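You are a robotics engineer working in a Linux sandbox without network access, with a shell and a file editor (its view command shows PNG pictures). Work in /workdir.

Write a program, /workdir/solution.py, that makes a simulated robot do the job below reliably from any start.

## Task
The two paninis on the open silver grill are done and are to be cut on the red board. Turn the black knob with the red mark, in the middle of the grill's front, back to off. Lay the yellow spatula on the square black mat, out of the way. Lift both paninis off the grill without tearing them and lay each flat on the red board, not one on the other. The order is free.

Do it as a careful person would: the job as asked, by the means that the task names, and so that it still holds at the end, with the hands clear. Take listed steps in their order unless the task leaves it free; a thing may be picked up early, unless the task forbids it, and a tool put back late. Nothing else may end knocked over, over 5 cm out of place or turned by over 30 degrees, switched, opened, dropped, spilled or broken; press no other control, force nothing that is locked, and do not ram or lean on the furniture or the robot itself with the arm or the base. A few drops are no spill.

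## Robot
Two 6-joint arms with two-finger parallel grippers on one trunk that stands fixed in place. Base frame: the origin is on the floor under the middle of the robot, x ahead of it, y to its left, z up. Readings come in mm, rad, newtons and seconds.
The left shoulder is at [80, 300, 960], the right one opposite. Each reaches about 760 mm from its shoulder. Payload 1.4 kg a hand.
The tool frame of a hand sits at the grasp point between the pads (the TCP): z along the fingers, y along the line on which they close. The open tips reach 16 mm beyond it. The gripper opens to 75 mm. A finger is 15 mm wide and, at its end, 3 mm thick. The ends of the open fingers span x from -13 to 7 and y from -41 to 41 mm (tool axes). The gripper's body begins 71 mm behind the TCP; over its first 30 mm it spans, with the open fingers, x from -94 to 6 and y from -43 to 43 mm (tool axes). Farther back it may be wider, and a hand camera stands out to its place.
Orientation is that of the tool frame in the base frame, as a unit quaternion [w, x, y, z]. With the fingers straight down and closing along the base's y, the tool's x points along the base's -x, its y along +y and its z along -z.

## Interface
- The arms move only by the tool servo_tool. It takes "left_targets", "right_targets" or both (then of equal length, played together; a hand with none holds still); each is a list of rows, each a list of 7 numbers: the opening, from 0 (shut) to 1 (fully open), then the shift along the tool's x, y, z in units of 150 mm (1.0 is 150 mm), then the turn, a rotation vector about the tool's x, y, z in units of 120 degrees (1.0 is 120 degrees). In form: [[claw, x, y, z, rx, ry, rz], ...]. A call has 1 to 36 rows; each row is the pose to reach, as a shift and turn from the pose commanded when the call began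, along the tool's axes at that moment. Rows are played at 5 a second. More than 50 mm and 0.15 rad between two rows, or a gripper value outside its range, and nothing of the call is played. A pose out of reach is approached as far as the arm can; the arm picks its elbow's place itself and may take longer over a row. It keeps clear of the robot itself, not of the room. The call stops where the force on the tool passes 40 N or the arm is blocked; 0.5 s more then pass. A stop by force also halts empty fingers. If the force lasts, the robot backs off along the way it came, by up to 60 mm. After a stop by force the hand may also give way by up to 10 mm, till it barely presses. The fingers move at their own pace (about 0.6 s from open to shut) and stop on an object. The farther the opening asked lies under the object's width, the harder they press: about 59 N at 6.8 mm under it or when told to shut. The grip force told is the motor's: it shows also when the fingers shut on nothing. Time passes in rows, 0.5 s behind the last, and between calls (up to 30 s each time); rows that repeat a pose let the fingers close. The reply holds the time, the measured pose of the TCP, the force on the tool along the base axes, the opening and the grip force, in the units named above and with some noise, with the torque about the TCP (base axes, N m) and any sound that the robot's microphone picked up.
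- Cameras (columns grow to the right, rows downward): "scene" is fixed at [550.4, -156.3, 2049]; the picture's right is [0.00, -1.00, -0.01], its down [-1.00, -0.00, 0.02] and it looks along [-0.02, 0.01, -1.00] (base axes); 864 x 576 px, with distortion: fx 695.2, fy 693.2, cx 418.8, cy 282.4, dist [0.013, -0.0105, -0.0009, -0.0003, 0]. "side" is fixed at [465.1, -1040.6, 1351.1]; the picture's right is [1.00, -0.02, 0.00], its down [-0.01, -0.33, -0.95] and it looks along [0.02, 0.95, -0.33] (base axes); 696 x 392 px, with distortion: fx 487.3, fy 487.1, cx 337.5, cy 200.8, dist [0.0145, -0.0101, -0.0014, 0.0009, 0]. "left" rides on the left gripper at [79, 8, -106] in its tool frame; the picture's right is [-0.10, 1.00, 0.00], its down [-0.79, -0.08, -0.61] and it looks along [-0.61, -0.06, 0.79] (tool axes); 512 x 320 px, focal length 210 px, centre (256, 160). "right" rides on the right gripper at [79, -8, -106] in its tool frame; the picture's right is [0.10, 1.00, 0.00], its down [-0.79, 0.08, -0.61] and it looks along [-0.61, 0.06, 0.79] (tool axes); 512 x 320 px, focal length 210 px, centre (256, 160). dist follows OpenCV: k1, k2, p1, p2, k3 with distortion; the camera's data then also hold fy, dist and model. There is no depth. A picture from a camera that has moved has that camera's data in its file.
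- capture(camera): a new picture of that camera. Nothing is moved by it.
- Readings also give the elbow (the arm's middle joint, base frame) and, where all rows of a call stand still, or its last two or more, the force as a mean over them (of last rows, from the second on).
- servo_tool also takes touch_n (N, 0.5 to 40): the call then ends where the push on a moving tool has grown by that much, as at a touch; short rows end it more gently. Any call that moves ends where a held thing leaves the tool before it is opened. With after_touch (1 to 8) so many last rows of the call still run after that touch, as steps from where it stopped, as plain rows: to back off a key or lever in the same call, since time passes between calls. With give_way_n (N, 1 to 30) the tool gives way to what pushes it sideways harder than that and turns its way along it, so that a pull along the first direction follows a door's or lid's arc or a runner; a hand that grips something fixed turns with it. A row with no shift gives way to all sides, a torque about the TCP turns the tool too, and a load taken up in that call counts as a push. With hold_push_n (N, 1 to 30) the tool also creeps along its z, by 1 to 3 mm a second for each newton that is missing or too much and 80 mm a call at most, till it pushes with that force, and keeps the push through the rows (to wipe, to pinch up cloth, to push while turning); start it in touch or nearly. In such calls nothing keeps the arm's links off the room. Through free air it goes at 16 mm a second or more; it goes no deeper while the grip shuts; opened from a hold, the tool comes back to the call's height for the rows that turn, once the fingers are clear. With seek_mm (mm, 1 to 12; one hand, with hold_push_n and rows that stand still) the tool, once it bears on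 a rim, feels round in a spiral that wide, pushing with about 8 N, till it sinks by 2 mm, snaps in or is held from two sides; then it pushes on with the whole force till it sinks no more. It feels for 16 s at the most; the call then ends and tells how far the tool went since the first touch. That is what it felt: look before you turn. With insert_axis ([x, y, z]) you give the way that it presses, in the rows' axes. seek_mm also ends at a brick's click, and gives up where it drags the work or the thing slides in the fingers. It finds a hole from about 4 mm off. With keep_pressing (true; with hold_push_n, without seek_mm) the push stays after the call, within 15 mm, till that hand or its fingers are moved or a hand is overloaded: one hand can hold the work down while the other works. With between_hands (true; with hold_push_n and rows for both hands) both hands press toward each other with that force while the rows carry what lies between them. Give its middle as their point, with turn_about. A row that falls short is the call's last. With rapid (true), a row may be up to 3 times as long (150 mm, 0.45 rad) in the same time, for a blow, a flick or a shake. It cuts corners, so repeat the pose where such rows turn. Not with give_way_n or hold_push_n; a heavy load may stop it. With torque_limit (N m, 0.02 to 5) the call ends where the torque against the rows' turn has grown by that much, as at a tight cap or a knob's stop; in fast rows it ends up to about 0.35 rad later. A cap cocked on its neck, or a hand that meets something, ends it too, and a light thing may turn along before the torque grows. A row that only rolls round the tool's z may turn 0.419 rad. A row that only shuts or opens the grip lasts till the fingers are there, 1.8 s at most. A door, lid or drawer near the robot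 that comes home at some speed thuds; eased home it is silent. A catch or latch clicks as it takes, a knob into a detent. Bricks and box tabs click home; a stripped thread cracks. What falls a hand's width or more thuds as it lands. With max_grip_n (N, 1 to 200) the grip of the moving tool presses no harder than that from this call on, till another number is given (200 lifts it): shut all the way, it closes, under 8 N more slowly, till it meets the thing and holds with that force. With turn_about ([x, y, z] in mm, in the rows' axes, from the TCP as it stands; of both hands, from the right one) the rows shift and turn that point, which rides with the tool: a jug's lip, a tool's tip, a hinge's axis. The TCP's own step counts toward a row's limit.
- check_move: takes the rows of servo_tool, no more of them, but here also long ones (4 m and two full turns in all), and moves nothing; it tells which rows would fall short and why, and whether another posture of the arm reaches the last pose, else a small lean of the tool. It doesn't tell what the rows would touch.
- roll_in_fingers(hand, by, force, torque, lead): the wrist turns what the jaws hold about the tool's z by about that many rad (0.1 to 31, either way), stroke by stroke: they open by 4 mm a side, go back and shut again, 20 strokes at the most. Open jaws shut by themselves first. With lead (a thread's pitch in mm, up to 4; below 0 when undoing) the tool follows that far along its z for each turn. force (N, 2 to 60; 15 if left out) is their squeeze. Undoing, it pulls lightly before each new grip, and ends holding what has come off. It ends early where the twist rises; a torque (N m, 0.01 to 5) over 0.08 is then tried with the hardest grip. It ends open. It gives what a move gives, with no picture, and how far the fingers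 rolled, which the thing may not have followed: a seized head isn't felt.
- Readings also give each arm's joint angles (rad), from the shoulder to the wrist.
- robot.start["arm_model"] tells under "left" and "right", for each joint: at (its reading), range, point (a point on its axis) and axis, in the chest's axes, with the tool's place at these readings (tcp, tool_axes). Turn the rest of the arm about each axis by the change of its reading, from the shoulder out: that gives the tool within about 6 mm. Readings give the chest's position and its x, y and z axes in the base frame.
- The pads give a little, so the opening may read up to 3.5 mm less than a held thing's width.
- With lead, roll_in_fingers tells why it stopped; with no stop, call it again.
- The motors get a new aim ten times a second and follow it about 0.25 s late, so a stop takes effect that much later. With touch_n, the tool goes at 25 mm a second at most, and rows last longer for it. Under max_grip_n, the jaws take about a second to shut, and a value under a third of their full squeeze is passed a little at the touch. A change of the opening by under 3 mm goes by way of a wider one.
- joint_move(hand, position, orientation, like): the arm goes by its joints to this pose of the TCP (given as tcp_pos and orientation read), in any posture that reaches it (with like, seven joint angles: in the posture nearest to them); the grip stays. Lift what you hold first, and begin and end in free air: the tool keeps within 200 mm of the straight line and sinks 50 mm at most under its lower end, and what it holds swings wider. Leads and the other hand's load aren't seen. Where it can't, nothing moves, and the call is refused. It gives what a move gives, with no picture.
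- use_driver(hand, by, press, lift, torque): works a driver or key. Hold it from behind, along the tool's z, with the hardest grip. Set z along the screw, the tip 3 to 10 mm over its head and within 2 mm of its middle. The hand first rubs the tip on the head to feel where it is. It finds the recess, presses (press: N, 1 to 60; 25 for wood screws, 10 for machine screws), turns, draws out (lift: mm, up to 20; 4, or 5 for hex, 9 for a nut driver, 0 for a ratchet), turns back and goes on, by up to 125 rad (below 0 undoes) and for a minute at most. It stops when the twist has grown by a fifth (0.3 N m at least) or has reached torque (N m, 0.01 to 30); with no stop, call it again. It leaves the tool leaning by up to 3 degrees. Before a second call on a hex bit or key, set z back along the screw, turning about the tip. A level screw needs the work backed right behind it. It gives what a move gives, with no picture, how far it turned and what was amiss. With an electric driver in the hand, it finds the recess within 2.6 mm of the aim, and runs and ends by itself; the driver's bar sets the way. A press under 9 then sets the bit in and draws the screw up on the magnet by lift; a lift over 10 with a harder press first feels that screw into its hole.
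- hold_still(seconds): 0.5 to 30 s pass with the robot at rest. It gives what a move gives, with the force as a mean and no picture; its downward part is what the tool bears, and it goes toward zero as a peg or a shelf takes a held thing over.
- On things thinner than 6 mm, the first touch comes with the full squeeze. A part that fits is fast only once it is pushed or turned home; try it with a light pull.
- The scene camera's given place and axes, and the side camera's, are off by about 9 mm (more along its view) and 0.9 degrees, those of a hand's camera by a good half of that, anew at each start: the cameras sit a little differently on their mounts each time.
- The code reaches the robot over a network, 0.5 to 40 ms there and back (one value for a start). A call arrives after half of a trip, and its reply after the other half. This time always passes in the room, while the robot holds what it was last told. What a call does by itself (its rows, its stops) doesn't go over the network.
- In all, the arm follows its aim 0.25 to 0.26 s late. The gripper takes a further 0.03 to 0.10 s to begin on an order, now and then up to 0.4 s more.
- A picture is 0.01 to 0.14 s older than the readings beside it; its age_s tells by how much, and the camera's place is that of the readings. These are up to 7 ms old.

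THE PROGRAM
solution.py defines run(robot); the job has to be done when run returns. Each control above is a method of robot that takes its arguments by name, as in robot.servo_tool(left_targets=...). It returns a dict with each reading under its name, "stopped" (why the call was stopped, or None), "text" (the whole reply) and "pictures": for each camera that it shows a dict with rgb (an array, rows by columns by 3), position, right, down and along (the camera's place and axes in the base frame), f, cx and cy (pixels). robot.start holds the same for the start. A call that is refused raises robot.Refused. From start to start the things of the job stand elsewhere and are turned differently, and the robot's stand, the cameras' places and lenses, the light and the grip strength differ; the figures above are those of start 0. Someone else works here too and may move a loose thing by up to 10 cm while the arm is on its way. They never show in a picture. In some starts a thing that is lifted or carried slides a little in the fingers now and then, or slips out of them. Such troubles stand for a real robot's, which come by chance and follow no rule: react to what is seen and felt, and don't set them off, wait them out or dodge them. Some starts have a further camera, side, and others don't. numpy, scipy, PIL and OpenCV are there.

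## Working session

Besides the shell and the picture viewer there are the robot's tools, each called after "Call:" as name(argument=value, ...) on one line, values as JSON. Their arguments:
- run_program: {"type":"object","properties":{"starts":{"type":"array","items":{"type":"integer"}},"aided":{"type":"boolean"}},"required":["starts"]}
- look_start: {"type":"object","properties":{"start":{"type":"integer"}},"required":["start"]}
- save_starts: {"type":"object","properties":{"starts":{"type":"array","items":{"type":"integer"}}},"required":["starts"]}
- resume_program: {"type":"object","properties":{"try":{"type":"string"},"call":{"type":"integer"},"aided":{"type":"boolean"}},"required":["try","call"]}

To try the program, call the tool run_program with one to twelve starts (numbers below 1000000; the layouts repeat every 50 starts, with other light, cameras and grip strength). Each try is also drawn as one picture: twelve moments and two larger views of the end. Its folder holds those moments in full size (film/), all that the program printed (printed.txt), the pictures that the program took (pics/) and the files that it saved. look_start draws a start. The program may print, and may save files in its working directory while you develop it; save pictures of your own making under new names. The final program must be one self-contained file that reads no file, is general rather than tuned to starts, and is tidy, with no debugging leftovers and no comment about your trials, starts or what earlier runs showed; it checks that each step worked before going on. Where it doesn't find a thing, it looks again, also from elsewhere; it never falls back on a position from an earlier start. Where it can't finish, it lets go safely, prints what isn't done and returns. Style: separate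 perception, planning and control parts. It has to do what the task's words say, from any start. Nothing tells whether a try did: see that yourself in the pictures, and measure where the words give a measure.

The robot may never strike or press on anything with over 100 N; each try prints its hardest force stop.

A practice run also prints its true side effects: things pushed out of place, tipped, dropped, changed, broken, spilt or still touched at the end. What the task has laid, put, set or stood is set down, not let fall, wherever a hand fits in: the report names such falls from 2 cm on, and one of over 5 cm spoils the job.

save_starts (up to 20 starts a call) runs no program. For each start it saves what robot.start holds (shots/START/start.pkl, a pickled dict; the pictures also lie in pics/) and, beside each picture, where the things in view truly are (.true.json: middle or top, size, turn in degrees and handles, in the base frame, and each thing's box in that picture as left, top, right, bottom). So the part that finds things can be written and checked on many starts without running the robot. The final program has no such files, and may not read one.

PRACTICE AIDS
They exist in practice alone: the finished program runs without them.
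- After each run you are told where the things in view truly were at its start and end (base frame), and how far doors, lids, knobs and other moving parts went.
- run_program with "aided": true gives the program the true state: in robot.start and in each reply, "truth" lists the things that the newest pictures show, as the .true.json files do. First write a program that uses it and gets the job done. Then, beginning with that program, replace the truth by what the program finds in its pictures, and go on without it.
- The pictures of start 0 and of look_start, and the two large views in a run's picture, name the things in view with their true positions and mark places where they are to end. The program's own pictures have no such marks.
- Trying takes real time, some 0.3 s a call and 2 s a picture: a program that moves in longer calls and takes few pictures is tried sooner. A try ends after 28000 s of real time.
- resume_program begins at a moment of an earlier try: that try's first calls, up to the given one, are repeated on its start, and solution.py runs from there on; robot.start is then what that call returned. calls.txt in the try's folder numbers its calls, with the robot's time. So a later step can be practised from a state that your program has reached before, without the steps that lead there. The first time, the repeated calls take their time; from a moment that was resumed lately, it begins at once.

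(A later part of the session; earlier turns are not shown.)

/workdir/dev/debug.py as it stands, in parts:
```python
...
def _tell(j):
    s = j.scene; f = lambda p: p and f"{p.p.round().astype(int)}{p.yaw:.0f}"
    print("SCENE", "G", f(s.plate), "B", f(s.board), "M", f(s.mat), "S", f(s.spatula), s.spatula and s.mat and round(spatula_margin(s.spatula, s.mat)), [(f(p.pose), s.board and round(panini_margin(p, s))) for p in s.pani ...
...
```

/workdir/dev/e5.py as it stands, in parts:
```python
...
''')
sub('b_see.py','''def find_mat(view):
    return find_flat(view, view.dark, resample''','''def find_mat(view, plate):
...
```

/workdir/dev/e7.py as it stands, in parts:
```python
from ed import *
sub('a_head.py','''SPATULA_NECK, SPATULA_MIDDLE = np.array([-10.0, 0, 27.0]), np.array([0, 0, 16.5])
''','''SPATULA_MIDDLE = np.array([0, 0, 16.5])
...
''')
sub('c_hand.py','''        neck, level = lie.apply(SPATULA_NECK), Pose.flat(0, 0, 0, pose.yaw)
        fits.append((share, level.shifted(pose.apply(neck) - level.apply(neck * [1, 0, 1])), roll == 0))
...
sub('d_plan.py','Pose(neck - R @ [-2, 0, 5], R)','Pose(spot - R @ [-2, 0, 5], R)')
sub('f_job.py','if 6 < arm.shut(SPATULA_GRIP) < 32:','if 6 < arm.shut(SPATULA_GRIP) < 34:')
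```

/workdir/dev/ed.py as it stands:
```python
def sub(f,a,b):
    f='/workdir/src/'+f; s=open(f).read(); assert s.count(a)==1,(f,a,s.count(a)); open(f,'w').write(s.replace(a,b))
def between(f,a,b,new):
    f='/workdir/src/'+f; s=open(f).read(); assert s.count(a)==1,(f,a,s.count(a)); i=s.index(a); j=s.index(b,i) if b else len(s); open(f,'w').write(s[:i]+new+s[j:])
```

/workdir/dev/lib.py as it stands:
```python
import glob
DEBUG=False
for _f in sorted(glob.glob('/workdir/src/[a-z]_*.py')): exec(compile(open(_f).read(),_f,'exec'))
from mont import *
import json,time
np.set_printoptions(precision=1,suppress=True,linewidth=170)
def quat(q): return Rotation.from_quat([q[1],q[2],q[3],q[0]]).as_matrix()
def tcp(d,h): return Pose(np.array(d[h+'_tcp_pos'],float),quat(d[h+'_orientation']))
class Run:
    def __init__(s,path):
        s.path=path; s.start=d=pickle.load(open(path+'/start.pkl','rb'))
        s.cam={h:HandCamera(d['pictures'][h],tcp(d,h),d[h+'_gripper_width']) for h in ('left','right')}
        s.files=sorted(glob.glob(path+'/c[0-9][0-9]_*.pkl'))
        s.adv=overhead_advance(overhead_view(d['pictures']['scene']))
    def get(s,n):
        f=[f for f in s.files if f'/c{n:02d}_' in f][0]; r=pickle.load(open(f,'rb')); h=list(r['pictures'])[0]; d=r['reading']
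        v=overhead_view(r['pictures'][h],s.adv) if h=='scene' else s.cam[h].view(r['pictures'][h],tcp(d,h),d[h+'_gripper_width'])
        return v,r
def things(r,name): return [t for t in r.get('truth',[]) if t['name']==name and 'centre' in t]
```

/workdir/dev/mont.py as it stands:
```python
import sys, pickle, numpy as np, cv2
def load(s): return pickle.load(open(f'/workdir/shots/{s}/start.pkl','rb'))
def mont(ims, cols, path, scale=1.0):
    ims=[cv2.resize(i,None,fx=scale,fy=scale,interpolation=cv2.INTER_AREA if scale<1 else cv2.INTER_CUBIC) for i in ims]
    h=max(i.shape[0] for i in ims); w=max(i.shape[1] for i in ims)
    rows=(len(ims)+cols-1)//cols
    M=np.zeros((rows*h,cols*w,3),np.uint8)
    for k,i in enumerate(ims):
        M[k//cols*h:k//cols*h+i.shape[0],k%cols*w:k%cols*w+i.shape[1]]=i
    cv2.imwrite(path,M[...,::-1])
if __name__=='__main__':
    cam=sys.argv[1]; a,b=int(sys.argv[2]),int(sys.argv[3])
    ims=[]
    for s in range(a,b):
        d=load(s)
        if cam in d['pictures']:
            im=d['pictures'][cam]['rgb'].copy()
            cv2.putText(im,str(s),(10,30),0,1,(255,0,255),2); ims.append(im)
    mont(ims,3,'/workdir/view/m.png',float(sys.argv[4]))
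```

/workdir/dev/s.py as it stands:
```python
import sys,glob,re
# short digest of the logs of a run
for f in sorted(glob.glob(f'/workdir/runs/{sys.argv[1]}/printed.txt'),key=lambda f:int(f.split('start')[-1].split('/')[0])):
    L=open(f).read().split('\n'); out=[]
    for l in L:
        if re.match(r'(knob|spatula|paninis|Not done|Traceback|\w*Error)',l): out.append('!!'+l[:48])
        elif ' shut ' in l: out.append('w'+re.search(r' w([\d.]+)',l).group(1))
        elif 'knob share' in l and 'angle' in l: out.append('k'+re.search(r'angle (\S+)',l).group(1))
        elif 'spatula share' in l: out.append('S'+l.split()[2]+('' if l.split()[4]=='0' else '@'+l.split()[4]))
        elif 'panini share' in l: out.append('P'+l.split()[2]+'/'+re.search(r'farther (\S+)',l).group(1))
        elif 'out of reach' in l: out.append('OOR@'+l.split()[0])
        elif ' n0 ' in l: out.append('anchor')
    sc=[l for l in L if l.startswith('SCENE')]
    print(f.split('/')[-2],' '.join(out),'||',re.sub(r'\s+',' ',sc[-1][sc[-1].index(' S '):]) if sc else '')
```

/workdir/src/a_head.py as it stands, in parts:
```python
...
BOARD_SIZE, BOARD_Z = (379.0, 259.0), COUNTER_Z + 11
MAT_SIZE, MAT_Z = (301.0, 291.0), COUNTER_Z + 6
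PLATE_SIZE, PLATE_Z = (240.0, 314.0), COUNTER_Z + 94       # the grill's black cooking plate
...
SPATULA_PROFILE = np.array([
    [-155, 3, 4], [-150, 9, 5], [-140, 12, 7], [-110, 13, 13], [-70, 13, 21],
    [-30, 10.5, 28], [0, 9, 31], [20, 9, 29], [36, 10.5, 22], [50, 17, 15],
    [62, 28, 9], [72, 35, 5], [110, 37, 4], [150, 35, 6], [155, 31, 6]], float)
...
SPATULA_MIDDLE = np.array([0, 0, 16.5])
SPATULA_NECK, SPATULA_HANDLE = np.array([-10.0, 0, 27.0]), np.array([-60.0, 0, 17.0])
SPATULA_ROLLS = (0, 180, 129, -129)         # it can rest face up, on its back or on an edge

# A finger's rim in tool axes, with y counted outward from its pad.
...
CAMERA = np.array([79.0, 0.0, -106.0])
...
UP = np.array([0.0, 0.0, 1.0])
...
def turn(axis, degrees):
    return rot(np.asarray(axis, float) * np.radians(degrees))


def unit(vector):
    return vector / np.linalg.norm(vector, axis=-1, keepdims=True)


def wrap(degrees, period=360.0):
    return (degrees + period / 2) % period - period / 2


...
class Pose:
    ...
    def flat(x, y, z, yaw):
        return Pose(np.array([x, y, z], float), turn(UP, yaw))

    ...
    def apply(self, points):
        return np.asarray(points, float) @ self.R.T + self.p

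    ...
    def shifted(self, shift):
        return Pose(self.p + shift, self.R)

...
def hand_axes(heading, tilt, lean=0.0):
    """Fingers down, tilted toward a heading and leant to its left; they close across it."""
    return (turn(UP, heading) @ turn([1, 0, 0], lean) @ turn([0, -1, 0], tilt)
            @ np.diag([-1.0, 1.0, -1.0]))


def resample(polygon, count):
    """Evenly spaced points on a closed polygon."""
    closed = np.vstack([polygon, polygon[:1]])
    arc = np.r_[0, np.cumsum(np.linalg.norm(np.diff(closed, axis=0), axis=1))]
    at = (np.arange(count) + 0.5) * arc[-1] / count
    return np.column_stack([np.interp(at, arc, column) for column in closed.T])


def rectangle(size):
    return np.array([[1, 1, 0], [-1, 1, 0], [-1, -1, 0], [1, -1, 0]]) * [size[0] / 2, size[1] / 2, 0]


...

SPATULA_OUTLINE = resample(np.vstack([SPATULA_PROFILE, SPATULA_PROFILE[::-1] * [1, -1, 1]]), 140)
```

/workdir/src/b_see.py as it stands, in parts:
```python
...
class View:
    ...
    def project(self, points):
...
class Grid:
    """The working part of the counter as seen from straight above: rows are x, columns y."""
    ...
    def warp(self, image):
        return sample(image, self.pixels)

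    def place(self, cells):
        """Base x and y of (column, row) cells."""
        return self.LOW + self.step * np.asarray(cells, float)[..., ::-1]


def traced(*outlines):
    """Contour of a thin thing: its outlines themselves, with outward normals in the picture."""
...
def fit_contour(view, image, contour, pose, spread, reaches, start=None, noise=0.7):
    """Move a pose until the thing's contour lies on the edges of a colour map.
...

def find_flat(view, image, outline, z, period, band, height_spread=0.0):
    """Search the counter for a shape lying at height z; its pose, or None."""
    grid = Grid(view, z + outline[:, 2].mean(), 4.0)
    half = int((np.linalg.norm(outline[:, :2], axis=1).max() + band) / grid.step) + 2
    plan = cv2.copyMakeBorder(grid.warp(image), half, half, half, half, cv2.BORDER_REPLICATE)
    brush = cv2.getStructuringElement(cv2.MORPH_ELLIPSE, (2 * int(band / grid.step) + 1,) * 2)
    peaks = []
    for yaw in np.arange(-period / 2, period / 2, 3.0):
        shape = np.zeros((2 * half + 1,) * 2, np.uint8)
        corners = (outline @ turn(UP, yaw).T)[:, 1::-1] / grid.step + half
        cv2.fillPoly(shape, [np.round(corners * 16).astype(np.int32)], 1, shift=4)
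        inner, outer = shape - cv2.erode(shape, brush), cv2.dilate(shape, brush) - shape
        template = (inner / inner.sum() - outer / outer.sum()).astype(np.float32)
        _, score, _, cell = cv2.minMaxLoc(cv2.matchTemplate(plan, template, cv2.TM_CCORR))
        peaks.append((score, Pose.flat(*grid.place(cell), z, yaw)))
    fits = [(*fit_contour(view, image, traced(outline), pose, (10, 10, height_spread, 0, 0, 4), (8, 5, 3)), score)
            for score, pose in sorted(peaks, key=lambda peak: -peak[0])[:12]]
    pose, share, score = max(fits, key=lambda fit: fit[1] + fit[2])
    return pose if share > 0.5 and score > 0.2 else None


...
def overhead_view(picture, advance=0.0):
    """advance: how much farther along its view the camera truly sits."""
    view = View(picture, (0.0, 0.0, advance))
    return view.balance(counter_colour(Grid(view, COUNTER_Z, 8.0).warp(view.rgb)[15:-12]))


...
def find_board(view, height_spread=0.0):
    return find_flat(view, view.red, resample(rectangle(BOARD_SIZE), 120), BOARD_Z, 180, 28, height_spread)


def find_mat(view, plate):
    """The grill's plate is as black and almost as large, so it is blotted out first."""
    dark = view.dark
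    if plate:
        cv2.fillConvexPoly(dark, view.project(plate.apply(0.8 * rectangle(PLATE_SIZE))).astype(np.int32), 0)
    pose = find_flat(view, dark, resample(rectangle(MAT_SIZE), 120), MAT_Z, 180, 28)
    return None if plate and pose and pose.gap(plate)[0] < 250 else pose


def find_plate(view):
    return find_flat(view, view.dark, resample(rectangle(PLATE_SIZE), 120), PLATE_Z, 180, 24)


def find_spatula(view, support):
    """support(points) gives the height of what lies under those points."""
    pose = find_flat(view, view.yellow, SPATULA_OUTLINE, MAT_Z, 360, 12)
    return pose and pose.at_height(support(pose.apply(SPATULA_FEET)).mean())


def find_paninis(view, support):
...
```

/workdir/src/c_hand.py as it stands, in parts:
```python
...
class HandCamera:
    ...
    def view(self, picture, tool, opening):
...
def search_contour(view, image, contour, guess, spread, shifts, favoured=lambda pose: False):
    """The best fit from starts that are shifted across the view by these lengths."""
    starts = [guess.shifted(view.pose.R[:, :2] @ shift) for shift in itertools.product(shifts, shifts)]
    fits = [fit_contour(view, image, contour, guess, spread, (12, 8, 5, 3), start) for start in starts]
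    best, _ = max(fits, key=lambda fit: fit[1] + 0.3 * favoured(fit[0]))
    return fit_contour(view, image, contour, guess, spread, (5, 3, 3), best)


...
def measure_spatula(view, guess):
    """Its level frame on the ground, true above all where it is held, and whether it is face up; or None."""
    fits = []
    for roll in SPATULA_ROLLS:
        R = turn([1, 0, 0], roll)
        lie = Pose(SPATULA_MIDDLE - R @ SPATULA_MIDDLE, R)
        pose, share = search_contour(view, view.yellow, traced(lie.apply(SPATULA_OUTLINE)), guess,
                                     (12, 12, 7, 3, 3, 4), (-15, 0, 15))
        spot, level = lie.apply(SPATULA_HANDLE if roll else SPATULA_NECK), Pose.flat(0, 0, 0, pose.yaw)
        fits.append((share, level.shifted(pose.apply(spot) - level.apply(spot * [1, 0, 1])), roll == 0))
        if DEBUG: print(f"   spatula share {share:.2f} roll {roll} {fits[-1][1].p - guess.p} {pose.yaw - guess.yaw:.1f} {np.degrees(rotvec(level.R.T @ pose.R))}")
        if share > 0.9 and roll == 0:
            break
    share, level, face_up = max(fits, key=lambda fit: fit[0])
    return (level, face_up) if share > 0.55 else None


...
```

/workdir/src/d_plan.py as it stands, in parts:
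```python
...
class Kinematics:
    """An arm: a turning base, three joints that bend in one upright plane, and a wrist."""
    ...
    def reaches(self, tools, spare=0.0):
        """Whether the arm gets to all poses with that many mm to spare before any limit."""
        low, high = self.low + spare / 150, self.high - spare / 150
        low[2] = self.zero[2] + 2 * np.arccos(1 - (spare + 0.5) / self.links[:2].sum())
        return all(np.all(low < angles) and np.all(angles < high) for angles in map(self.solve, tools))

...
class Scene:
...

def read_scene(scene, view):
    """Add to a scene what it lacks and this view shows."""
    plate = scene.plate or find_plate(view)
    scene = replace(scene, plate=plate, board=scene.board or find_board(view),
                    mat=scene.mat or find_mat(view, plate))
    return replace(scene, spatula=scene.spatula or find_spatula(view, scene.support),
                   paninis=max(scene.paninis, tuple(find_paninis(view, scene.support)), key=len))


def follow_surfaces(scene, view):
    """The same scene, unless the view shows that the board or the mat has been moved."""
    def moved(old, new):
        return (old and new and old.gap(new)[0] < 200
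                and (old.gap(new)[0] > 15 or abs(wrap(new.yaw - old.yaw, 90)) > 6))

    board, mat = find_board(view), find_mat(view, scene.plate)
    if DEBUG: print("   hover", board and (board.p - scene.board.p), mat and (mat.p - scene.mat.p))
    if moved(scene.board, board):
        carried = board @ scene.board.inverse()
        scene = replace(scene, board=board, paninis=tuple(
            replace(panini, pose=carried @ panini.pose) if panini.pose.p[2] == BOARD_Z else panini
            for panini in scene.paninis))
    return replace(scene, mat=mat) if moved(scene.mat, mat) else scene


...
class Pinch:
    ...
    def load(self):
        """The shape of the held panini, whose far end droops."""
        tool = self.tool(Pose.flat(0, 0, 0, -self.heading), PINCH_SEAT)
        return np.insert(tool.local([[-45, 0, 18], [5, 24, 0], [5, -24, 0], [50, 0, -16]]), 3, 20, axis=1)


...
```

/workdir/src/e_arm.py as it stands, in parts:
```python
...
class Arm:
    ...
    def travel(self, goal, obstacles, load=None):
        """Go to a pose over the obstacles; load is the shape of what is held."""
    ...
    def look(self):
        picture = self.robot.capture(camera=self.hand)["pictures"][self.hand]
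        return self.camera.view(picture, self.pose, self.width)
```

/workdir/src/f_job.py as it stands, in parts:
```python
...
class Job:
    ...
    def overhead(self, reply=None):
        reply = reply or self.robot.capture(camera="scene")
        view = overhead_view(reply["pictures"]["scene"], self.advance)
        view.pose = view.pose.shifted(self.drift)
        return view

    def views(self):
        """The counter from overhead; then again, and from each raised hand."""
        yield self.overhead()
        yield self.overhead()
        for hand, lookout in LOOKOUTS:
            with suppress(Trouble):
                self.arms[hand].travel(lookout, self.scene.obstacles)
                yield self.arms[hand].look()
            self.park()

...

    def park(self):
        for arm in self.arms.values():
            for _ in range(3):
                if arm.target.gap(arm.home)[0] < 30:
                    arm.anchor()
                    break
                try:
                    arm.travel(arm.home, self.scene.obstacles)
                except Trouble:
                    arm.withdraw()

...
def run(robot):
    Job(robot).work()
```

View /workdir/view/a.png

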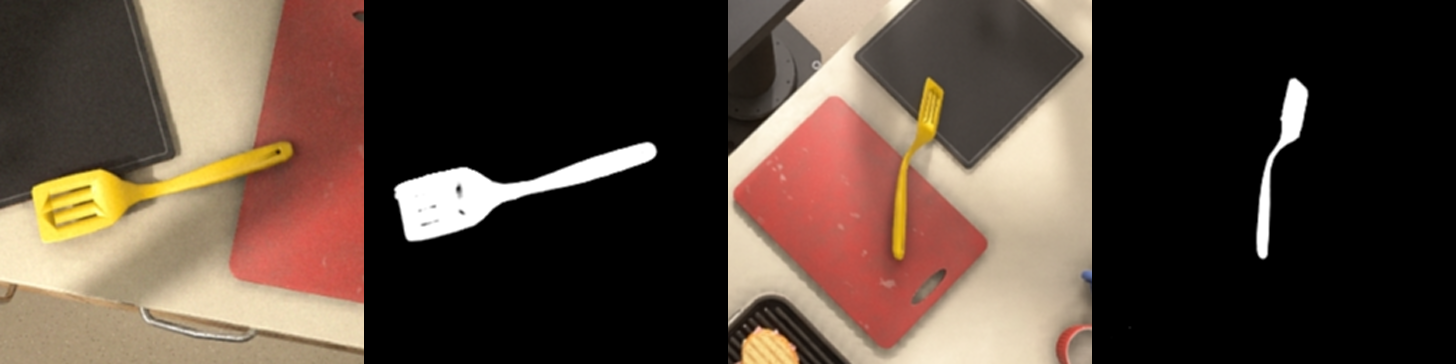

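```bash
cd /workdir/dev; cat > e9.py <<'E'
from ed import *
sub('a_head.py','''SPATULA_OUTLINE = resample(np.vstack([SPATULA_PROFILE, SPATULA_PROFILE[::-1] * [1, -1, 1]]), 140)
''','''SPATULA_OUTLINE = resample(np.vstack([SPATULA_PROFILE, SPATULA_PROFILE[::-1] * [1, -1, 1]]), 140)

# The spatula can rest face up, on its back or on either edge: its poses in a level frame.
SPATULA_LIES = [Pose(SPATULA_MIDDLE - R @ SPATULA_MIDDLE, R)
                for R in (turn([1, 0, 0], roll) for roll in (0, 180, 127, -127))]
''')
sub('a_head.py','''SPATULA_ROLLS = (0, 180, 129, -129)         # it can rest face up, on its back or on an edge
''','')
between('c_hand.py','    for roll in SPATULA_ROLLS','    share, level, face_up','''    for rolled, lie in enumerate(SPATULA_LIES):
        pose, share = search_contour(view, view.yellow, traced(lie.apply(SPATULA_OUTLINE)), guess,
                                     (12, 12, 7, 3, 3, 4), (-15, 0, 15))
        spot, level = lie.apply(SPATULA_HANDLE if rolled else SPATULA_NECK), Pose.flat(0, 0, 0, pose.yaw)
        fits.append((share, level.shifted(pose.apply(spot) - level.apply(spot * [1, 0, 1])), not rolled))
    if DEBUG: print("   spatula share", '/'.join(f"{100 * f[0]:.0f}" for f in fits), max(fits, key=lambda f: f[0])[1].p - guess.p)
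''')
between('b_see.py','def find_flat','# ====','''def shape_peaks(view, image, outline, z, period, band):
    """The poses at which a shape lying at height z best matches a colour map, with their scores."""
    grid = Grid(view, z + outline[:, 2].mean(), 4.0)
    half = int((np.linalg.norm(outline[:, :2], axis=1).max() + band) / grid.step) + 2
    plan = cv2.copyMakeBorder(grid.warp(image), half, half, half, half, cv2.BORDER_REPLICATE)
    brush = cv2.getStructuringElement(cv2.MORPH_ELLIPSE, (2 * int(band / grid.step) + 1,) * 2)
    peaks = []
    for yaw in np.arange(-period / 2, period / 2, 3.0):
        shape = np.zeros((2 * half + 1,) * 2, np.uint8)
        corners = (outline @ turn(UP, yaw).T)[:, 1::-1] / grid.step + half
        cv2.fillPoly(shape, [np.round(corners * 16).astype(np.int32)], 1, shift=4)
        inner, outer = shape - cv2.erode(shape, brush), cv2.dilate(shape, brush) - shape
        template = (inner / inner.sum() - outer / outer.sum()).astype(np.float32)
        _, score, _, cell = cv2.minMaxLoc(cv2.matchTemplate(plan, template, cv2.TM_CCORR))
        peaks.append((score, Pose.flat(*grid.place(cell), z, yaw)))
    return sorted(peaks, key=lambda peak: -peak[0])[:12]


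def find_flat(view, image, outlines, z, period, band, height_spread=0.0):
    """Search the counter for a thing that has one of these outlines; its pose, or None."""
    spread = (10, 10, height_spread, 0, 0, 4)
    fits = [(*fit_contour(view, image, traced(outline), pose, spread, (8, 5, 3)), score)
            for outline in outlines for score, pose in shape_peaks(view, image, outline, z, period, band)]
    pose, share, score = max(fits, key=lambda fit: fit[1] + fit[2])
    if DEBUG: find_flat.last = (share, score, np.argmax([f[1] + f[2] for f in fits]) // 12)
    return pose if share > 0.5 and score > 0.2 else None


''')
sub('b_see.py','resample(rectangle(BOARD_SIZE), 120)','[resample(rectangle(BOARD_SIZE), 120)]')
sub('b_see.py','resample(rectangle(MAT_SIZE), 120)','[resample(rectangle(MAT_SIZE), 120)]')
sub('b_see.py','resample(rectangle(PLATE_SIZE), 120)','[resample(rectangle(PLATE_SIZE), 120)]')
sub('b_see.py','''    pose = find_flat(view, view.yellow, SPATULA_OUTLINE, MAT_Z, 360, 12)
''','''    pose = find_flat(view, view.yellow, [lie.apply(SPATULA_OUTLINE) for lie in SPATULA_LIES], MAT_Z, 360, 12)
''')
E
python3 e9.py; sed -i "s/out.append('S'+l.split()\[2\]+.*/out.append('S'+l.split()[2])/" s.py
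cat > t32.py <<'E'
import lib; from lib import *
lib.DEBUG=True
def one(run):
    out=[]; r=Run(run); last=None
    for f in r.files:
        if 'scene' not in f: continue
        n=int(f.split('/c')[-1].split('_')[0]); v,d=r.get(n); t=things(d,'high heat spatula'); b=things(d,'plastic board')
        if not t or str(t[0])==last or t[0]['centre'][2]>945: continue
        last=str(t[0]); t=t[0]; B=find_board(v); off=B.p-b[0]['centre'] if b and B else 0
        t0=time.time(); s=find_spatula(v,lambda p:np.array([910.])); sh,sc,k=find_flat.last
        out.append(f"{run[-11:]} c{n} tilt {t['tilt']} lie {k} share {sh:.2f} score {sc:.2f} "+(f"{(s.p-off-t['centre'])[:2].round()} {wrap(s.yaw-t['yaw']-180):.0f}" if s else 'NONE')+f' {time.time()-t0:.1f}s')
    return '\n'.join(out)
from multiprocessing import Pool
cv2.setNumThreads(1)
with Pool(2) as p: print('\n'.join(p.map(one,sorted(glob.glob('/workdir/runs/023_*'))+['/workdir/runs/020_start25'])))
E
python3 t32.py
cat > t33.py <<'E'
from lib import *
d=load(0); arms={h:Kinematics(d,h) for h in ('right','left')}
for tilt in (30,40,50,60):
  for z in (1120,1160,1200):
    print(tilt,z,[ [x for x in range(340,600,30) if arms[h].reaches([Pose(np.array([x,y,z*1.]),hand_axes(0,tilt))],20)] for h,y in (('right',-480),('right',-200))])
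E
python3 t33.py
```

```text
023_start50 c5 tilt 1 lie 0 share 1.00 score 0.72 [ 2. -0.] -1 0.9s
023_start50 c8 tilt 3 lie 0 share 1.00 score 0.69 [-1.  1.] -2 0.9s
023_start50 c12 tilt 1 lie 0 share 0.99 score 0.76 [3. 2.] -1 0.9s
023_start50 c16 tilt 1 lie 0 share 0.96 score 0.79 [5. 2.] -1 0.9s
023_start50 c20 tilt 0 lie 0 share 0.90 score 0.73 [6. 1.] -1 0.9s
023_start52 c5 tilt 1 lie 0 share 0.99 score 0.76 [1. 1.] -0 0.9s
023_start52 c8 tilt 7 lie 0 share 0.97 score 0.69 [ 1. -1.] -1 0.9s
023_start52 c11 tilt 1 lie 0 share 1.00 score 0.72 [-15. -22.] -2 0.9s
023_start52 c15 tilt 0 lie 0 share 0.67 score 0.56 [ -9. -27.] -1 0.9s
023_start57 c5 tilt 1 lie 0 share 1.00 score 0.75 [1. 1.] -1 0.9s
023_start57 c8 tilt 124 lie 3 share 0.97 score 0.71 [1. 7.] -2 0.9s
023_start57 c21 tilt 124 lie 3 share 0.98 score 0.65 [-16.  20.] -2 0.9s
023_start57 c39 tilt 113 lie 3 share 0.26 score 0.17 NONE 0.9s
023_start57 c42 tilt 106 lie 2 share 0.75 score 0.62 [-15.  20.] -2 0.9s
023_start57 c49 tilt 106 lie 2 share 0.61 score 0.47 [0. 6.] -2 0.9s
023_start61 c5 tilt 1 lie 0 share 1.00 score 0.72 [2. 1.] -0 0.9s
023_start61 c8 tilt 175 lie 1 share 1.00 score 0.70 [ 5. -0.] -3 0.9s
023_start61 c14 tilt 175 lie 1 share 1.00 score 0.60 [ 5. -0.] -3 0.9s
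023_start64 c5 tilt 1 lie 0 share 1.00 score 0.78 [2. 0.] -1 0.8s
023_start64 c8 tilt 175 lie 1 share 1.00 score 0.80 [4. 0.] -2 0.9s
023_start64 c14 tilt 178 lie 1 share 1.00 score 0.78 [3. 1.] -1 0.9s
023_start72 c5 tilt 1 lie 0 share 1.00 score 0.75 [-1. -1.] -0 0.9s
023_start72 c8 tilt 3 lie 0 share 1.00 score 0.77 [-0. -0.] -1 0.9s
023_start72 c12 tilt 2 lie 0 share 0.92 score 0.70 [ 1. -1.] -0 0.9s
023_start72 c16 tilt 0 lie 1 share 0.91 score 0.79 [3. 1.] -1 0.9s
023_start75 c5 tilt 1 lie 0 share 1.00 score 0.71 [ 2. -0.] 1 0.8s
023_start75 c8 tilt 175 lie 1 share 0.96 score 0.79 [ 2. -3.] -1 0.9s
023_start75 c37 tilt 175 lie 1 share 0.86 score 0.71 [ 2. -2.] -2 0.9s
023_start80 c6 tilt 1 lie 0 share 1.00 score 0.78 [-2. -0.] 0 0.9s
023_start80 c9 tilt 3 lie 0 share 0.94 score 0.74 [-0. -0.] 1 0.8s
023_start80 c11 tilt 3 lie 0 share 0.91 score 0.68 [-0. -1.] 1 0.9s
023_start80 c15 tilt 1 lie 0 share 0.98 score 0.68 [-2. -2.] -1 0.9s
023_start80 c19 tilt 0 lie 0 share 0.77 score 0.67 [19. -5.] 1 0.9s
020_start25 c5 tilt 1 lie 0 share 1.00 score 0.76 [2. 0.] 0 0.9s
020_start25 c8 tilt 175 lie 1 share 1.00 score 0.78 [ 3. -1.] -2 0.9s
020_start25 c11 tilt 175 lie 1 share 0.99 score 0.80 [ 4. -2.] -1 0.9s
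020_start25 c14 tilt 129 lie 2 share 0.98 score 0.71 [ 1. -1.] 1 0.8s
020_start25 c29 tilt 129 lie 2 share 0.98 score 0.71 [ 0. -1.] 1 0.8s
020_start25 c46 tilt 129 lie 2 share 0.94 score 0.72 [ 0. -1.] -0 0.8s
30 1120 [[], [340, 370, 400, 430]]
30 1160 [[], []]
30 1200 [[], []]
40 1120 [[340, 370, 400, 430, 460], [340, 370, 400, 430, 460, 490]]
40 1160 [[], [340, 370, 400, 430]]
40 1200 [[], []]
50 1120 [[340, 370, 400, 430, 460, 490, 520], [340, 370, 400, 430, 460, 490, 520, 550]]
50 1160 [[340, 370, 400, 430, 460, 490], [340, 370, 400, 430, 460, 490, 520]]
50 1200 [[340, 370, 400], [340, 370, 400, 430, 460]]
60 1120 [[340, 370, 400, 430, 460, 490, 520, 550, 580], [340, 370, 400, 430, 460, 490, 520, 550, 580]]
60 1160 [[340, 370, 400, 430, 460, 490, 520, 550], [340, 370, 400, 430, 460, 490, 520, 550, 580]]
60 1200 [[340, 370, 400, 430, 460, 490], [340, 370, 400, 430, 460, 490, 520]]
```

```bash
cd /workdir/dev; cat > t33.py <<'E'
from lib import *
d=load(0); arms={h:Kinematics(d,h) for h in ('right','left')}
k=arms['right']; print(np.round(k.low,2).tolist(),np.round(k.high,2).tolist())
for h,y,sg in (('right',-460,1),('right',-200,1),('left',200,-1)):
  best=[]
  for x,z,tilt,roll in itertools.product(range(380,560,30),range(1100,1220,20),range(20,70,5),range(-180,181,15)):
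    T=Pose(np.array([x,y,z*1.]),hand_axes(0,tilt)@turn(UP,roll))
    if not arms[h].reaches([T],20): continue
    cam=T.apply(CAMERA); al=T.R@np.array([-0.61,0,0.79]); hit=cam+al*(cam[2]-920)/-al[2]
    best.append((round(float(cam[2]-920)*-al[2]),x,z,tilt,roll,cam.round().tolist(),hit.round().tolist()))
  for b in sorted(best)[::-1][:4]: print(h,y,b)
E
python3 t33.py
```

```text
[-2.58, -1.54, 0.03, -1.54, 0.03, -2.06] [3.02, 2.06, 3.05, 1.54, 3.11, 2.06]
right -460 (350, 470, 1200, 40, 135, [445.0, -404.0, 1317.0], [524.0, -598.0, 920.0])
right -460 (350, 440, 1200, 40, 135, [415.0, -404.0, 1317.0], [494.0, -598.0, 920.0])
right -460 (350, 410, 1200, 40, 135, [385.0, -404.0, 1317.0], [464.0, -598.0, 920.0])
right -460 (341, 470, 1200, 45, 135, [435.0, -404.0, 1314.0], [550.0, -601.0, 920.0])
right -200 (350, 380, 1200, 40, -135, [355.0, -256.0, 1317.0], [434.0, -62.0, 920.0])
right -200 (341, 380, 1200, 45, -135, [345.0, -256.0, 1314.0], [460.0, -59.0, 920.0])
right -200 (339, 410, 1180, 35, -135, [395.0, -256.0, 1299.0], [437.0, -73.0, 920.0])
right -200 (339, 380, 1180, 35, -135, [365.0, -256.0, 1299.0], [407.0, -73.0, 920.0])
left 200 (350, 380, 1200, 40, 135, [355.0, 256.0, 1317.0], [434.0, 62.0, 920.0])
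left 200 (341, 380, 1200, 45, 135, [345.0, 256.0, 1314.0], [460.0, 59.0, 920.0])
left 200 (339, 410, 1180, 35, 135, [395.0, 256.0, 1299.0], [437.0, 73.0, 920.0])
left 200 (339, 380, 1180, 35, 135, [365.0, 256.0, 1299.0], [407.0, 73.0, 920.0])
```

```bash
cd /workdir/dev; cat > e10.py <<'E'
from ed import *
between('d_plan.py','LOOKOUTS = ','def knob_view','''# Raised poses, rolled so that the hand's camera looks down on the grill, the board and the mat.
LOOKOUTS = [(hand, Pose(np.array([x, y, 1190.0]), hand_axes(0, 42) @ turn(UP, roll)))
            for hand, x, y, roll in (("right", 460, -460, 130), ("right", 390, -220, -125), ("left", 390, 230, 125))]


''')
E
python3 e10.py; cat > x_look.py <<'E'


def _work(self):
    self.tell()
    for hand, lookout in LOOKOUTS:
        self.arms[hand].travel(lookout, self.scene.obstacles)
        view = self.arms[hand].look()
        self.park()
Job.work = _work
E
python3 - <<'E'
from lib import *
d=load(0); arms={h:Kinematics(d,h) for h in ('right','left')}
print([max(s for s in range(0,60,2) if arms[h].reaches([T],s)) for h,T in LOOKOUTS])
E
cd ..; dev/build.sh dev dev/x_look.py
```

```text
[38, 42, 38]
1466 solution.py
```

Call:
run_program(starts=[53,61,75], aided=true)

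```text
start 53: the program ran to its end; ended at 37 s after 10 calls; force stops 0; side effects: none; picture: runs/024_start53/film.png
truly, at the start (base frame, mm): function dial middle [512.0, -518.0, 957.0], turned to 80.5 degrees (shut 0.0, open 80.0); high heat spatula middle [550.0, -181.0, 936.0], turned -90.0 degrees; table mat top [518.0, 241.0, 916.0], turned -91.0 degrees; panini middle [620.0, -457.0, 1024.0]; board top [550.0, -180.0, 921.0], turned 0.0 degrees; panini middle [616.0, -590.0, 1024.0]; table mat middle [518.0, 241.0, 913.0], turned -91.0 degrees; heat dial middle [512.0, -590.0, 956.0], turned to 216.0 degrees (shut 0.0, open 216.0); dinner plate middle [550.0, 600.0, 922.0], turned -90.0 degrees; top right drawer unit drawer middle [542.0, -590.0, 778.0], slid to 0.0 (shut 0.0, open 475.0); panini grill middle [650.0, -520.0, 974.0], turned -90.0 degrees; left cabinet drawer middle [542.0, 555.0, 778.0], slid to 0.0 (shut 0.0, open 475.0); plastic board middle [550.0, -180.0, 915.0], turned 0.0 degrees
truly, at the end (base frame, mm): function dial middle [512.0, -518.0, 957.0], turned to 80.5 degrees (shut 0.0, open 80.0); high heat spatula middle [550.0, -181.0, 936.0], turned -90.0 degrees; table mat top [518.0, 241.0, 916.0], turned -91.0 degrees; panini middle [620.0, -457.0, 1024.0]; board top [550.0, -180.0, 921.0], turned 0.0 degrees; panini middle [616.0, -590.0, 1024.0]; heat dial middle [512.0, -590.0, 956.0], turned to 216.0 degrees (shut 0.0, open 216.0); dinner plate middle [550.0, 600.0, 922.0], turned -90.0 degrees; panini grill middle [650.0, -520.0, 974.0], turned -90.0 degrees; table mat middle [518.0, 241.0, 913.0], turned -91.0 degrees; top right drawer unit drawer middle [542.0, -590.0, 778.0], slid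 to 0.0 (shut 0.0, open 475.0)
truly, parts that move: function dial turns from 0 (shut) to 80 (open) degrees: 80.5 at the start, 80.5 to 80.5 on the way, 80.5 at the end; heat dial turns from 0 (shut) to 216 (open) degrees: 216 at the start, 216 to 216 on the way, 216 at the end; top right drawer unit drawer slides from 0 (shut) to 475 (open) mm: 0 at the start, 0 to 0 on the way, 0 at the end; left cabinet drawer slides from 0 (shut) to 475 (open) mm: 0 at the start, 0 to 0 on the way, 0 at the end; upper grill plate turns from 0 (shut) to 21 (open) degrees: 2.6 at the start, 2.6 to 2.6 on the way, 2.6 at the end; grill lid turns from 0 (shut) to 90 (open) degrees: 90 at the start, 90 to 90 on the way, 90 at the end
                                                                                                                                                                                                                                                                                                                                                                                                                                                                                                                                                                                                                                                                                                                                                                                                                                                                                                                                                                                                                                                                                                                                                                                                                                                                                                                                                                                                                                                                                                                                                                                                                                                                                                                                        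                                                                                                                                                                                                                                                                                                                                                                                                                                                                                                                                                                                                                                                                                                                                                                                                                                                         END

start 61: the program ran to its end; ended at 37 s after 10 calls; force stops 0; side effects: none; picture: runs/024_start61/film.png
truly, at the start (base frame, mm): function dial middle [512.0, -468.0, 957.0], turned to 80.5 degrees (shut 0.0, open 80.0); high heat spatula middle [550.0, -131.0, 936.0], turned -90.0 degrees; table mat top [528.0, 238.0, 916.0], turned -122.0 degrees; panini middle [620.0, -407.0, 1024.0]; board top [550.0, -130.0, 921.0], turned 0.0 degrees; panini middle [616.0, -540.0, 1024.0]; table mat middle [528.0, 238.0, 913.0], turned -122.0 degrees; heat dial middle [512.0, -540.0, 956.0], turned to 216.0 degrees (shut 0.0, open 216.0); top right drawer unit drawer middle [542.0, -540.0, 778.0], slid to 0.0 (shut 0.0, open 475.0); panini grill middle [650.0, -470.0, 974.0], turned -90.0 degrees; middle cabinet drawer middle [542.0, 35.0, 778.0], slid to 0.0 (shut 0.0, open 475.0); dinner plate middle [550.0, 650.0, 922.0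], turned -90.0 degrees
truly, at the end (base frame, mm): function dial middle [512.0, -468.0, 957.0], turned to 80.5 degrees (shut 0.0, open 80.0); high heat spatula middle [550.0, -131.0, 936.0], turned -90.0 degrees; table mat top [528.0, 238.0, 916.0], turned -122.0 degrees; panini middle [620.0, -407.0, 1024.0]; board top [550.0, -130.0, 921.0], turned 0.0 degrees; panini middle [616.0, -540.0, 1024.0]; heat dial middle [512.0, -540.0, 956.0], turned to 216.0 degrees (shut 0.0, open 216.0); dinner plate middle [550.0, 650.0, 922.0], turned -90.0 degrees; table mat middle [528.0, 238.0, 913.0], turned -122.0 degrees; panini grill middle [650.0, -470.0, 974.0], turned -90.0 degrees; top right drawer unit drawer middle [542.0, -540.0, 778.0], slid to 0.0 (shut 0.0, open 475.0); left cabinet drawer middle [542.0, 605.0, 778.0], slid to 0.0 (shut 0.0, open 475.0)
truly, parts that move: function dial turns from 0 (shut) to 80 (open) degrees: 80.5 at the start, 80.5 to 80.5 on the way, 80.5 at the end; heat dial turns from 0 (shut) to 216 (open) degrees: 216 at the start, 216 to 216 on the way, 216 at the end; top right drawer unit drawer slides from 0 (shut) to 475 (open) mm: 0 at the start, 0 to 0 on the way, 0 at the end; middle cabinet drawer slides from 0 (shut) to 475 (open) mm: 0 at the start, 0 to 0 on the way, 0 at the end; upper grill plate turns from 0 (shut) to 21 (open) degrees: 2.6 at the start, 2.6 to 2.6 on the way, 2.6 at the end; grill lid turns from 0 (shut) to 90 (open) degrees: 90 at the start, 90 to 90 on the way, 90 at the end; left cabinet drawer slides from 0 (shut) to 475 (open) mm: 0 at the start, 0 to 0 on the way, 0 at the end
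                                                                                                                                                                                                                                                                                                                                                                                                                                                                                                                                                                                                                                                                                                                                                                                                                                                                                                                                                                                                                                                                                                                                                                                                                                                                                                                                                                                                                                                                                                                                                                                                                                                                                                                                                                                                                                                                                                                                                                                                                                                                                                                                                                                                                                                                                                                                                                                                                                                                                                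                                                                                                 END

start 75: the program ran to its end; ended at 37 s after 10 calls; force stops 0; side effects: none; picture: runs/024_start75/film.png
truly, at the start (base frame, mm): function dial middle [512.0, -568.0, 957.0], turned to 80.5 degrees (shut 0.0, open 80.0); high heat spatula middle [550.0, -231.0, 936.0], turned -90.0 degrees; table mat top [423.0, 130.0, 916.0], turned -86.0 degrees; panini middle [620.0, -507.0, 1024.0]; board top [550.0, -230.0, 921.0], turned 0.0 degrees; panini middle [616.0, -640.0, 1024.0]; dinner plate middle [550.0, 550.0, 922.0], turned -90.0 degrees; heat dial middle [512.0, -640.0, 956.0], turned to 216.0 degrees (shut 0.0, open 216.0); table mat middle [423.0, 130.0, 913.0], turned -86.0 degrees; left cabinet drawer middle [542.0, 505.0, 778.0], slid to 0.0 (shut 0.0, open 475.0)
truly, at the end (base frame, mm): function dial middle [512.0, -568.0, 957.0], turned to 80.5 degrees (shut 0.0, open 80.0); high heat spatula middle [550.0, -231.0, 936.0], turned -90.0 degrees; table mat top [423.0, 130.0, 916.0], turned -86.0 degrees; panini middle [620.0, -507.0, 1024.0]; board top [550.0, -230.0, 921.0], turned 0.0 degrees; panini middle [616.0, -640.0, 1024.0]; heat dial middle [512.0, -640.0, 956.0], turned to 216.0 degrees (shut 0.0, open 216.0); dinner plate middle [550.0, 550.0, 922.0], turned -90.0 degrees; left cabinet drawer middle [542.0, 505.0, 778.0], slid to 0.0 (shut 0.0, open 475.0); panini grill middle [650.0, -570.0, 974.0], turned -90.0 degrees; plastic board middle [550.0, -230.0, 915.0], turned 0.0 degrees; top right drawer unit drawer middle [542.0, -640.0, 778.0], slid to 0.0 (shut 0.0, open 475.0); table mat middle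 [423.0, 130.0, 913.0], turned -86.0 degrees
truly, parts that move: function dial turns from 0 (shut) to 80 (open) degrees: 80.5 at the start, 80.5 to 80.5 on the way, 80.5 at the end; heat dial turns from 0 (shut) to 216 (open) degrees: 216 at the start, 216 to 216 on the way, 216 at the end; left cabinet drawer slides from 0 (shut) to 475 (open) mm: 0 at the start, 0 to 0 on the way, 0 at the end; upper grill plate turns from 0 (shut) to 21 (open) degrees: 2.6 at the start, 2.6 to 2.6 on the way, 2.6 at the end; drip drawer slides from 0 (shut) to 95 (open) mm: 0 at the start, 0 to 0 on the way, 0 at the end; grill lid turns from 0 (shut) to 90 (open) degrees: 90 at the start, 90 to 90 on the way, 90 at the end; top right drawer unit drawer slides from 0 (shut) to 475 (open) mm: 0 at the start, 0 to 0 on the way, 0 at the end
                                                                                                                                                                                                                                                                                                                                                                                                                                                                                                                                                                                                                                                                                                                                                                                                                                                                                                                                                                                                                                                                                                                                                                                                                                                                                                                                                                                                                                                                                                                                                                                                                       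                                                                                                                                                                                                                                                                                                                                                                                                                                                                                                                                                                                                                                                                                                                                                                                                                                                                                                                                                                          END
```

```bash
cd /workdir/dev; grep -h -E "SCENE|out of reach" ../runs/024_*/printed.txt | cut -c1-220; cat > t34.py <<'E'
from lib import *
ims=[]
for run in sorted(glob.glob('/workdir/runs/024_*')):
    r=Run(run); s0=read_scene(Scene(),overhead_view(r.start['pictures']['scene'],r.adv))
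    for n in (1,2,3):
        v,d=r.get(n); im=v.rgb.copy()
        sc=read_scene(Scene(),v); sc2=read_scene(replace(s0,paninis=(),spatula=None,mat=None),v)
        f=lambda p: p and f"{p.p.round().astype(int)}{p.yaw:.0f}"
        print(run[-2:],n,'G',f(sc.plate),'B',f(sc.board),'M',f(sc2.mat),'S',f(sc2.spatula),[f(p.pose) for p in sc2.paninis])
        for pose,o in ((sc.plate,rectangle(PLATE_SIZE)),(sc.board,rectangle(BOARD_SIZE)),(sc2.mat,rectangle(MAT_SIZE)),(sc2.spatula,SPATULA_OUTLINE))+tuple((p.pose,p.outline+UP*40) for p in sc2.paninis):
            if pose: cv2.polylines(im,[v.project(pose.apply(resample(o,100))).astype(np.int32)],True,(0,255,0),1)
        ims.append(im)
mont(ims,3,'/workdir/view/a.png',0.9)
E
python3 t34.py
```

```text
SCENE G [ 637 -539 1004]0 B [ 540 -202  921]0 M [508 215 916]-91 S [ 540 -203  916]90 -421 [('[ 609 -610 1004]-54', -344), ('[ 612 -475 1004]-34', -197)]
SCENE G [ 641 -466 1004]-0 B [ 550 -129  921]-0 M [531 239 916]57 S [ 552 -130  916]90 -319 [('[ 618 -538 1004]-55', -345), ('[ 622 -404 1004]-35', -199)]
SCENE G [ 647 -555 1004]1 B [ 550 -220  921]1 M [421 137 916]-85 S [ 552 -221  916]91 -373 [('[ 624 -627 1004]-55', -345), ('[ 625 -493 1004]-35', -198)]
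53 1 G None B None M None S None ['[ 613 -580 1004]-55', '[ 614 -451 1004]-37']
53 2 G None B [ 557 -197  921]-2 M [523 213 916]88 S [ 557 -198  916]90 []
53 3 G [ 700 -528 1004]5 B [ 567 -157  921]5 M [519 251 916]3 S None ['[ 687 -602 1004]-57', '[ 676 -449 1004]-37']
61 1 G [ 645 -471 1004]-1 B None M None S None ['[ 626 -417 1004]-30', '[ 624 -542 1004]-56']
61 2 G [ 465  155 1004]57 B [ 555 -127  921]-1 M [543 248 916]58 S [ 557 -127  916]88 []
61 3 G [ 528  261 1004]-36 B [ 572 -163  921]-5 M [539 215 916]54 S None ['[ 660 -546 1004]-75']
75 1 G [ 661 -572 1004]5 B [ 546 -240  921]3 M None S None ['[ 642 -645 1004]-53', '[ 628 -506 1004]-31']
75 2 G None B [ 559 -233  921]3 M [435 114 916]7 S [ 563 -231  916]94 []
75 3 G [ 371  150 1004]-85 B [ 577 -243  921]0 M [430 121 916]-85 S None ['[  746 -1087   910]-11']
```

View /workdir/view/a.png

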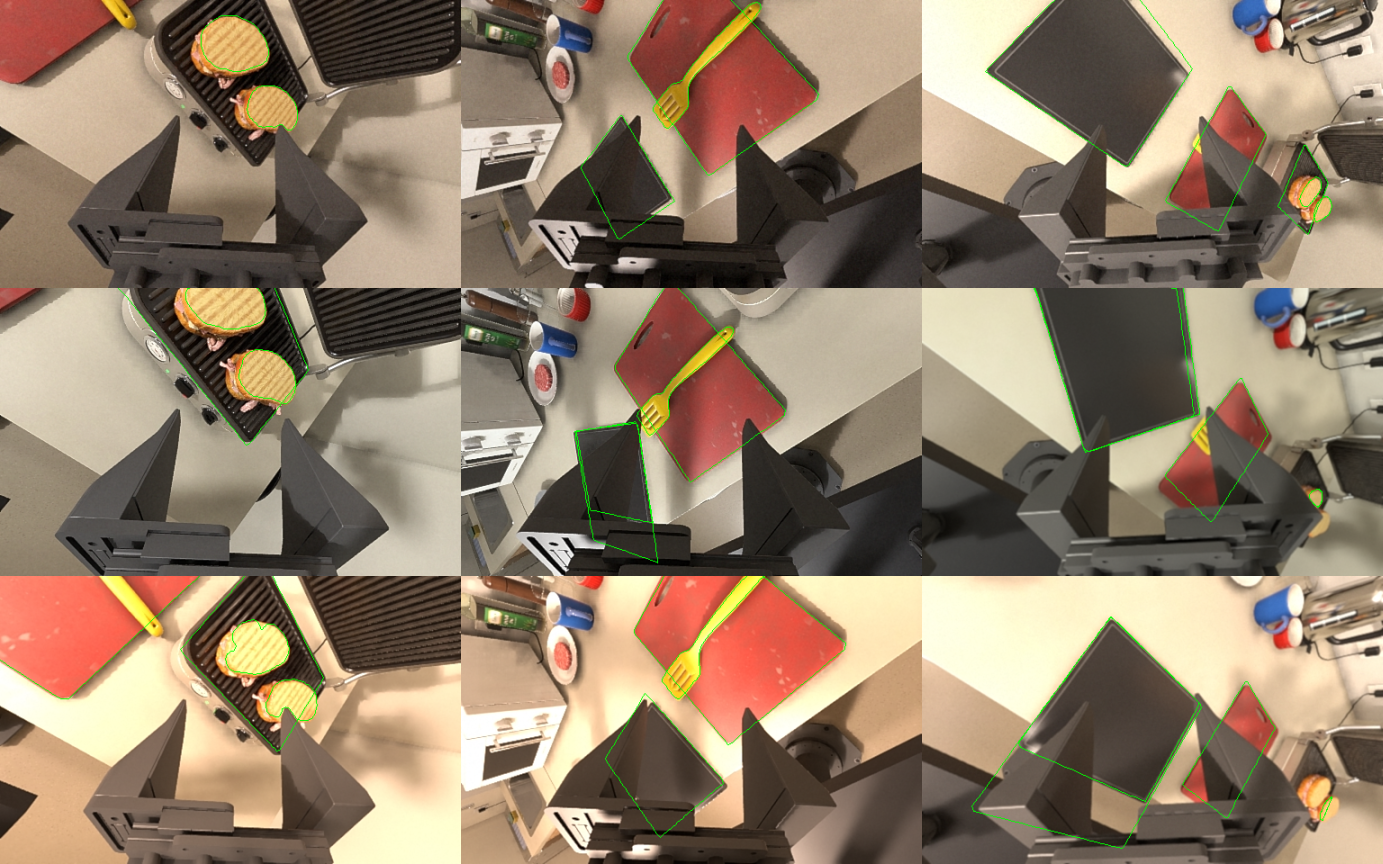

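```bash
cd /workdir/dev; cat > e11.py <<'E'
from ed import *
between('d_plan.py','def read_scene','def follow_surfaces','''def read_scene(scene, view):
    """Add to a scene what it lacks and this view shows steeply enough to tell its place."""
    def steep(pose):
        return pose if pose and unit(view.pose.p - pose.p)[2] > 0.65 else None

    plate = scene.plate or steep(find_plate(view))
    scene = replace(scene, plate=plate, board=scene.board or steep(find_board(view)),
                    mat=scene.mat or steep(find_mat(view, plate)))
    paninis = tuple(panini for panini in find_paninis(view, scene.support) if steep(panini.pose))
    return replace(scene, spatula=scene.spatula or steep(find_spatula(view, scene.support)),
                   paninis=max(scene.paninis, paninis, key=len))


''')
between('f_job.py','    def views(self)','    def park(self)','''    def second_looks(self):
        """The counter from overhead once more, then from each raised hand."""
        yield self.overhead()
        for hand, lookout in LOOKOUTS:
            with suppress(Trouble):
                self.arms[hand].travel(lookout, self.scene.obstacles)
                yield self.arms[hand].look()
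            self.park()

    def survey(self):
        """Map the counter anew, with the hands out of the way."""
        self.park()
        scene = read_scene(Scene(), self.overhead())
        scene = replace(scene, plate=scene.plate or self.scene.plate)
        looks = self.second_looks()
        while not scene.complete and (view := next(looks, None)):
            scene = read_scene(scene, view)
        self.scene = scene
        self.park()
        if DEBUG: self.tell()

''')
E
python3 e11.py; cd ..; dev/build.sh dev
```

```text
1461 solution.py
```

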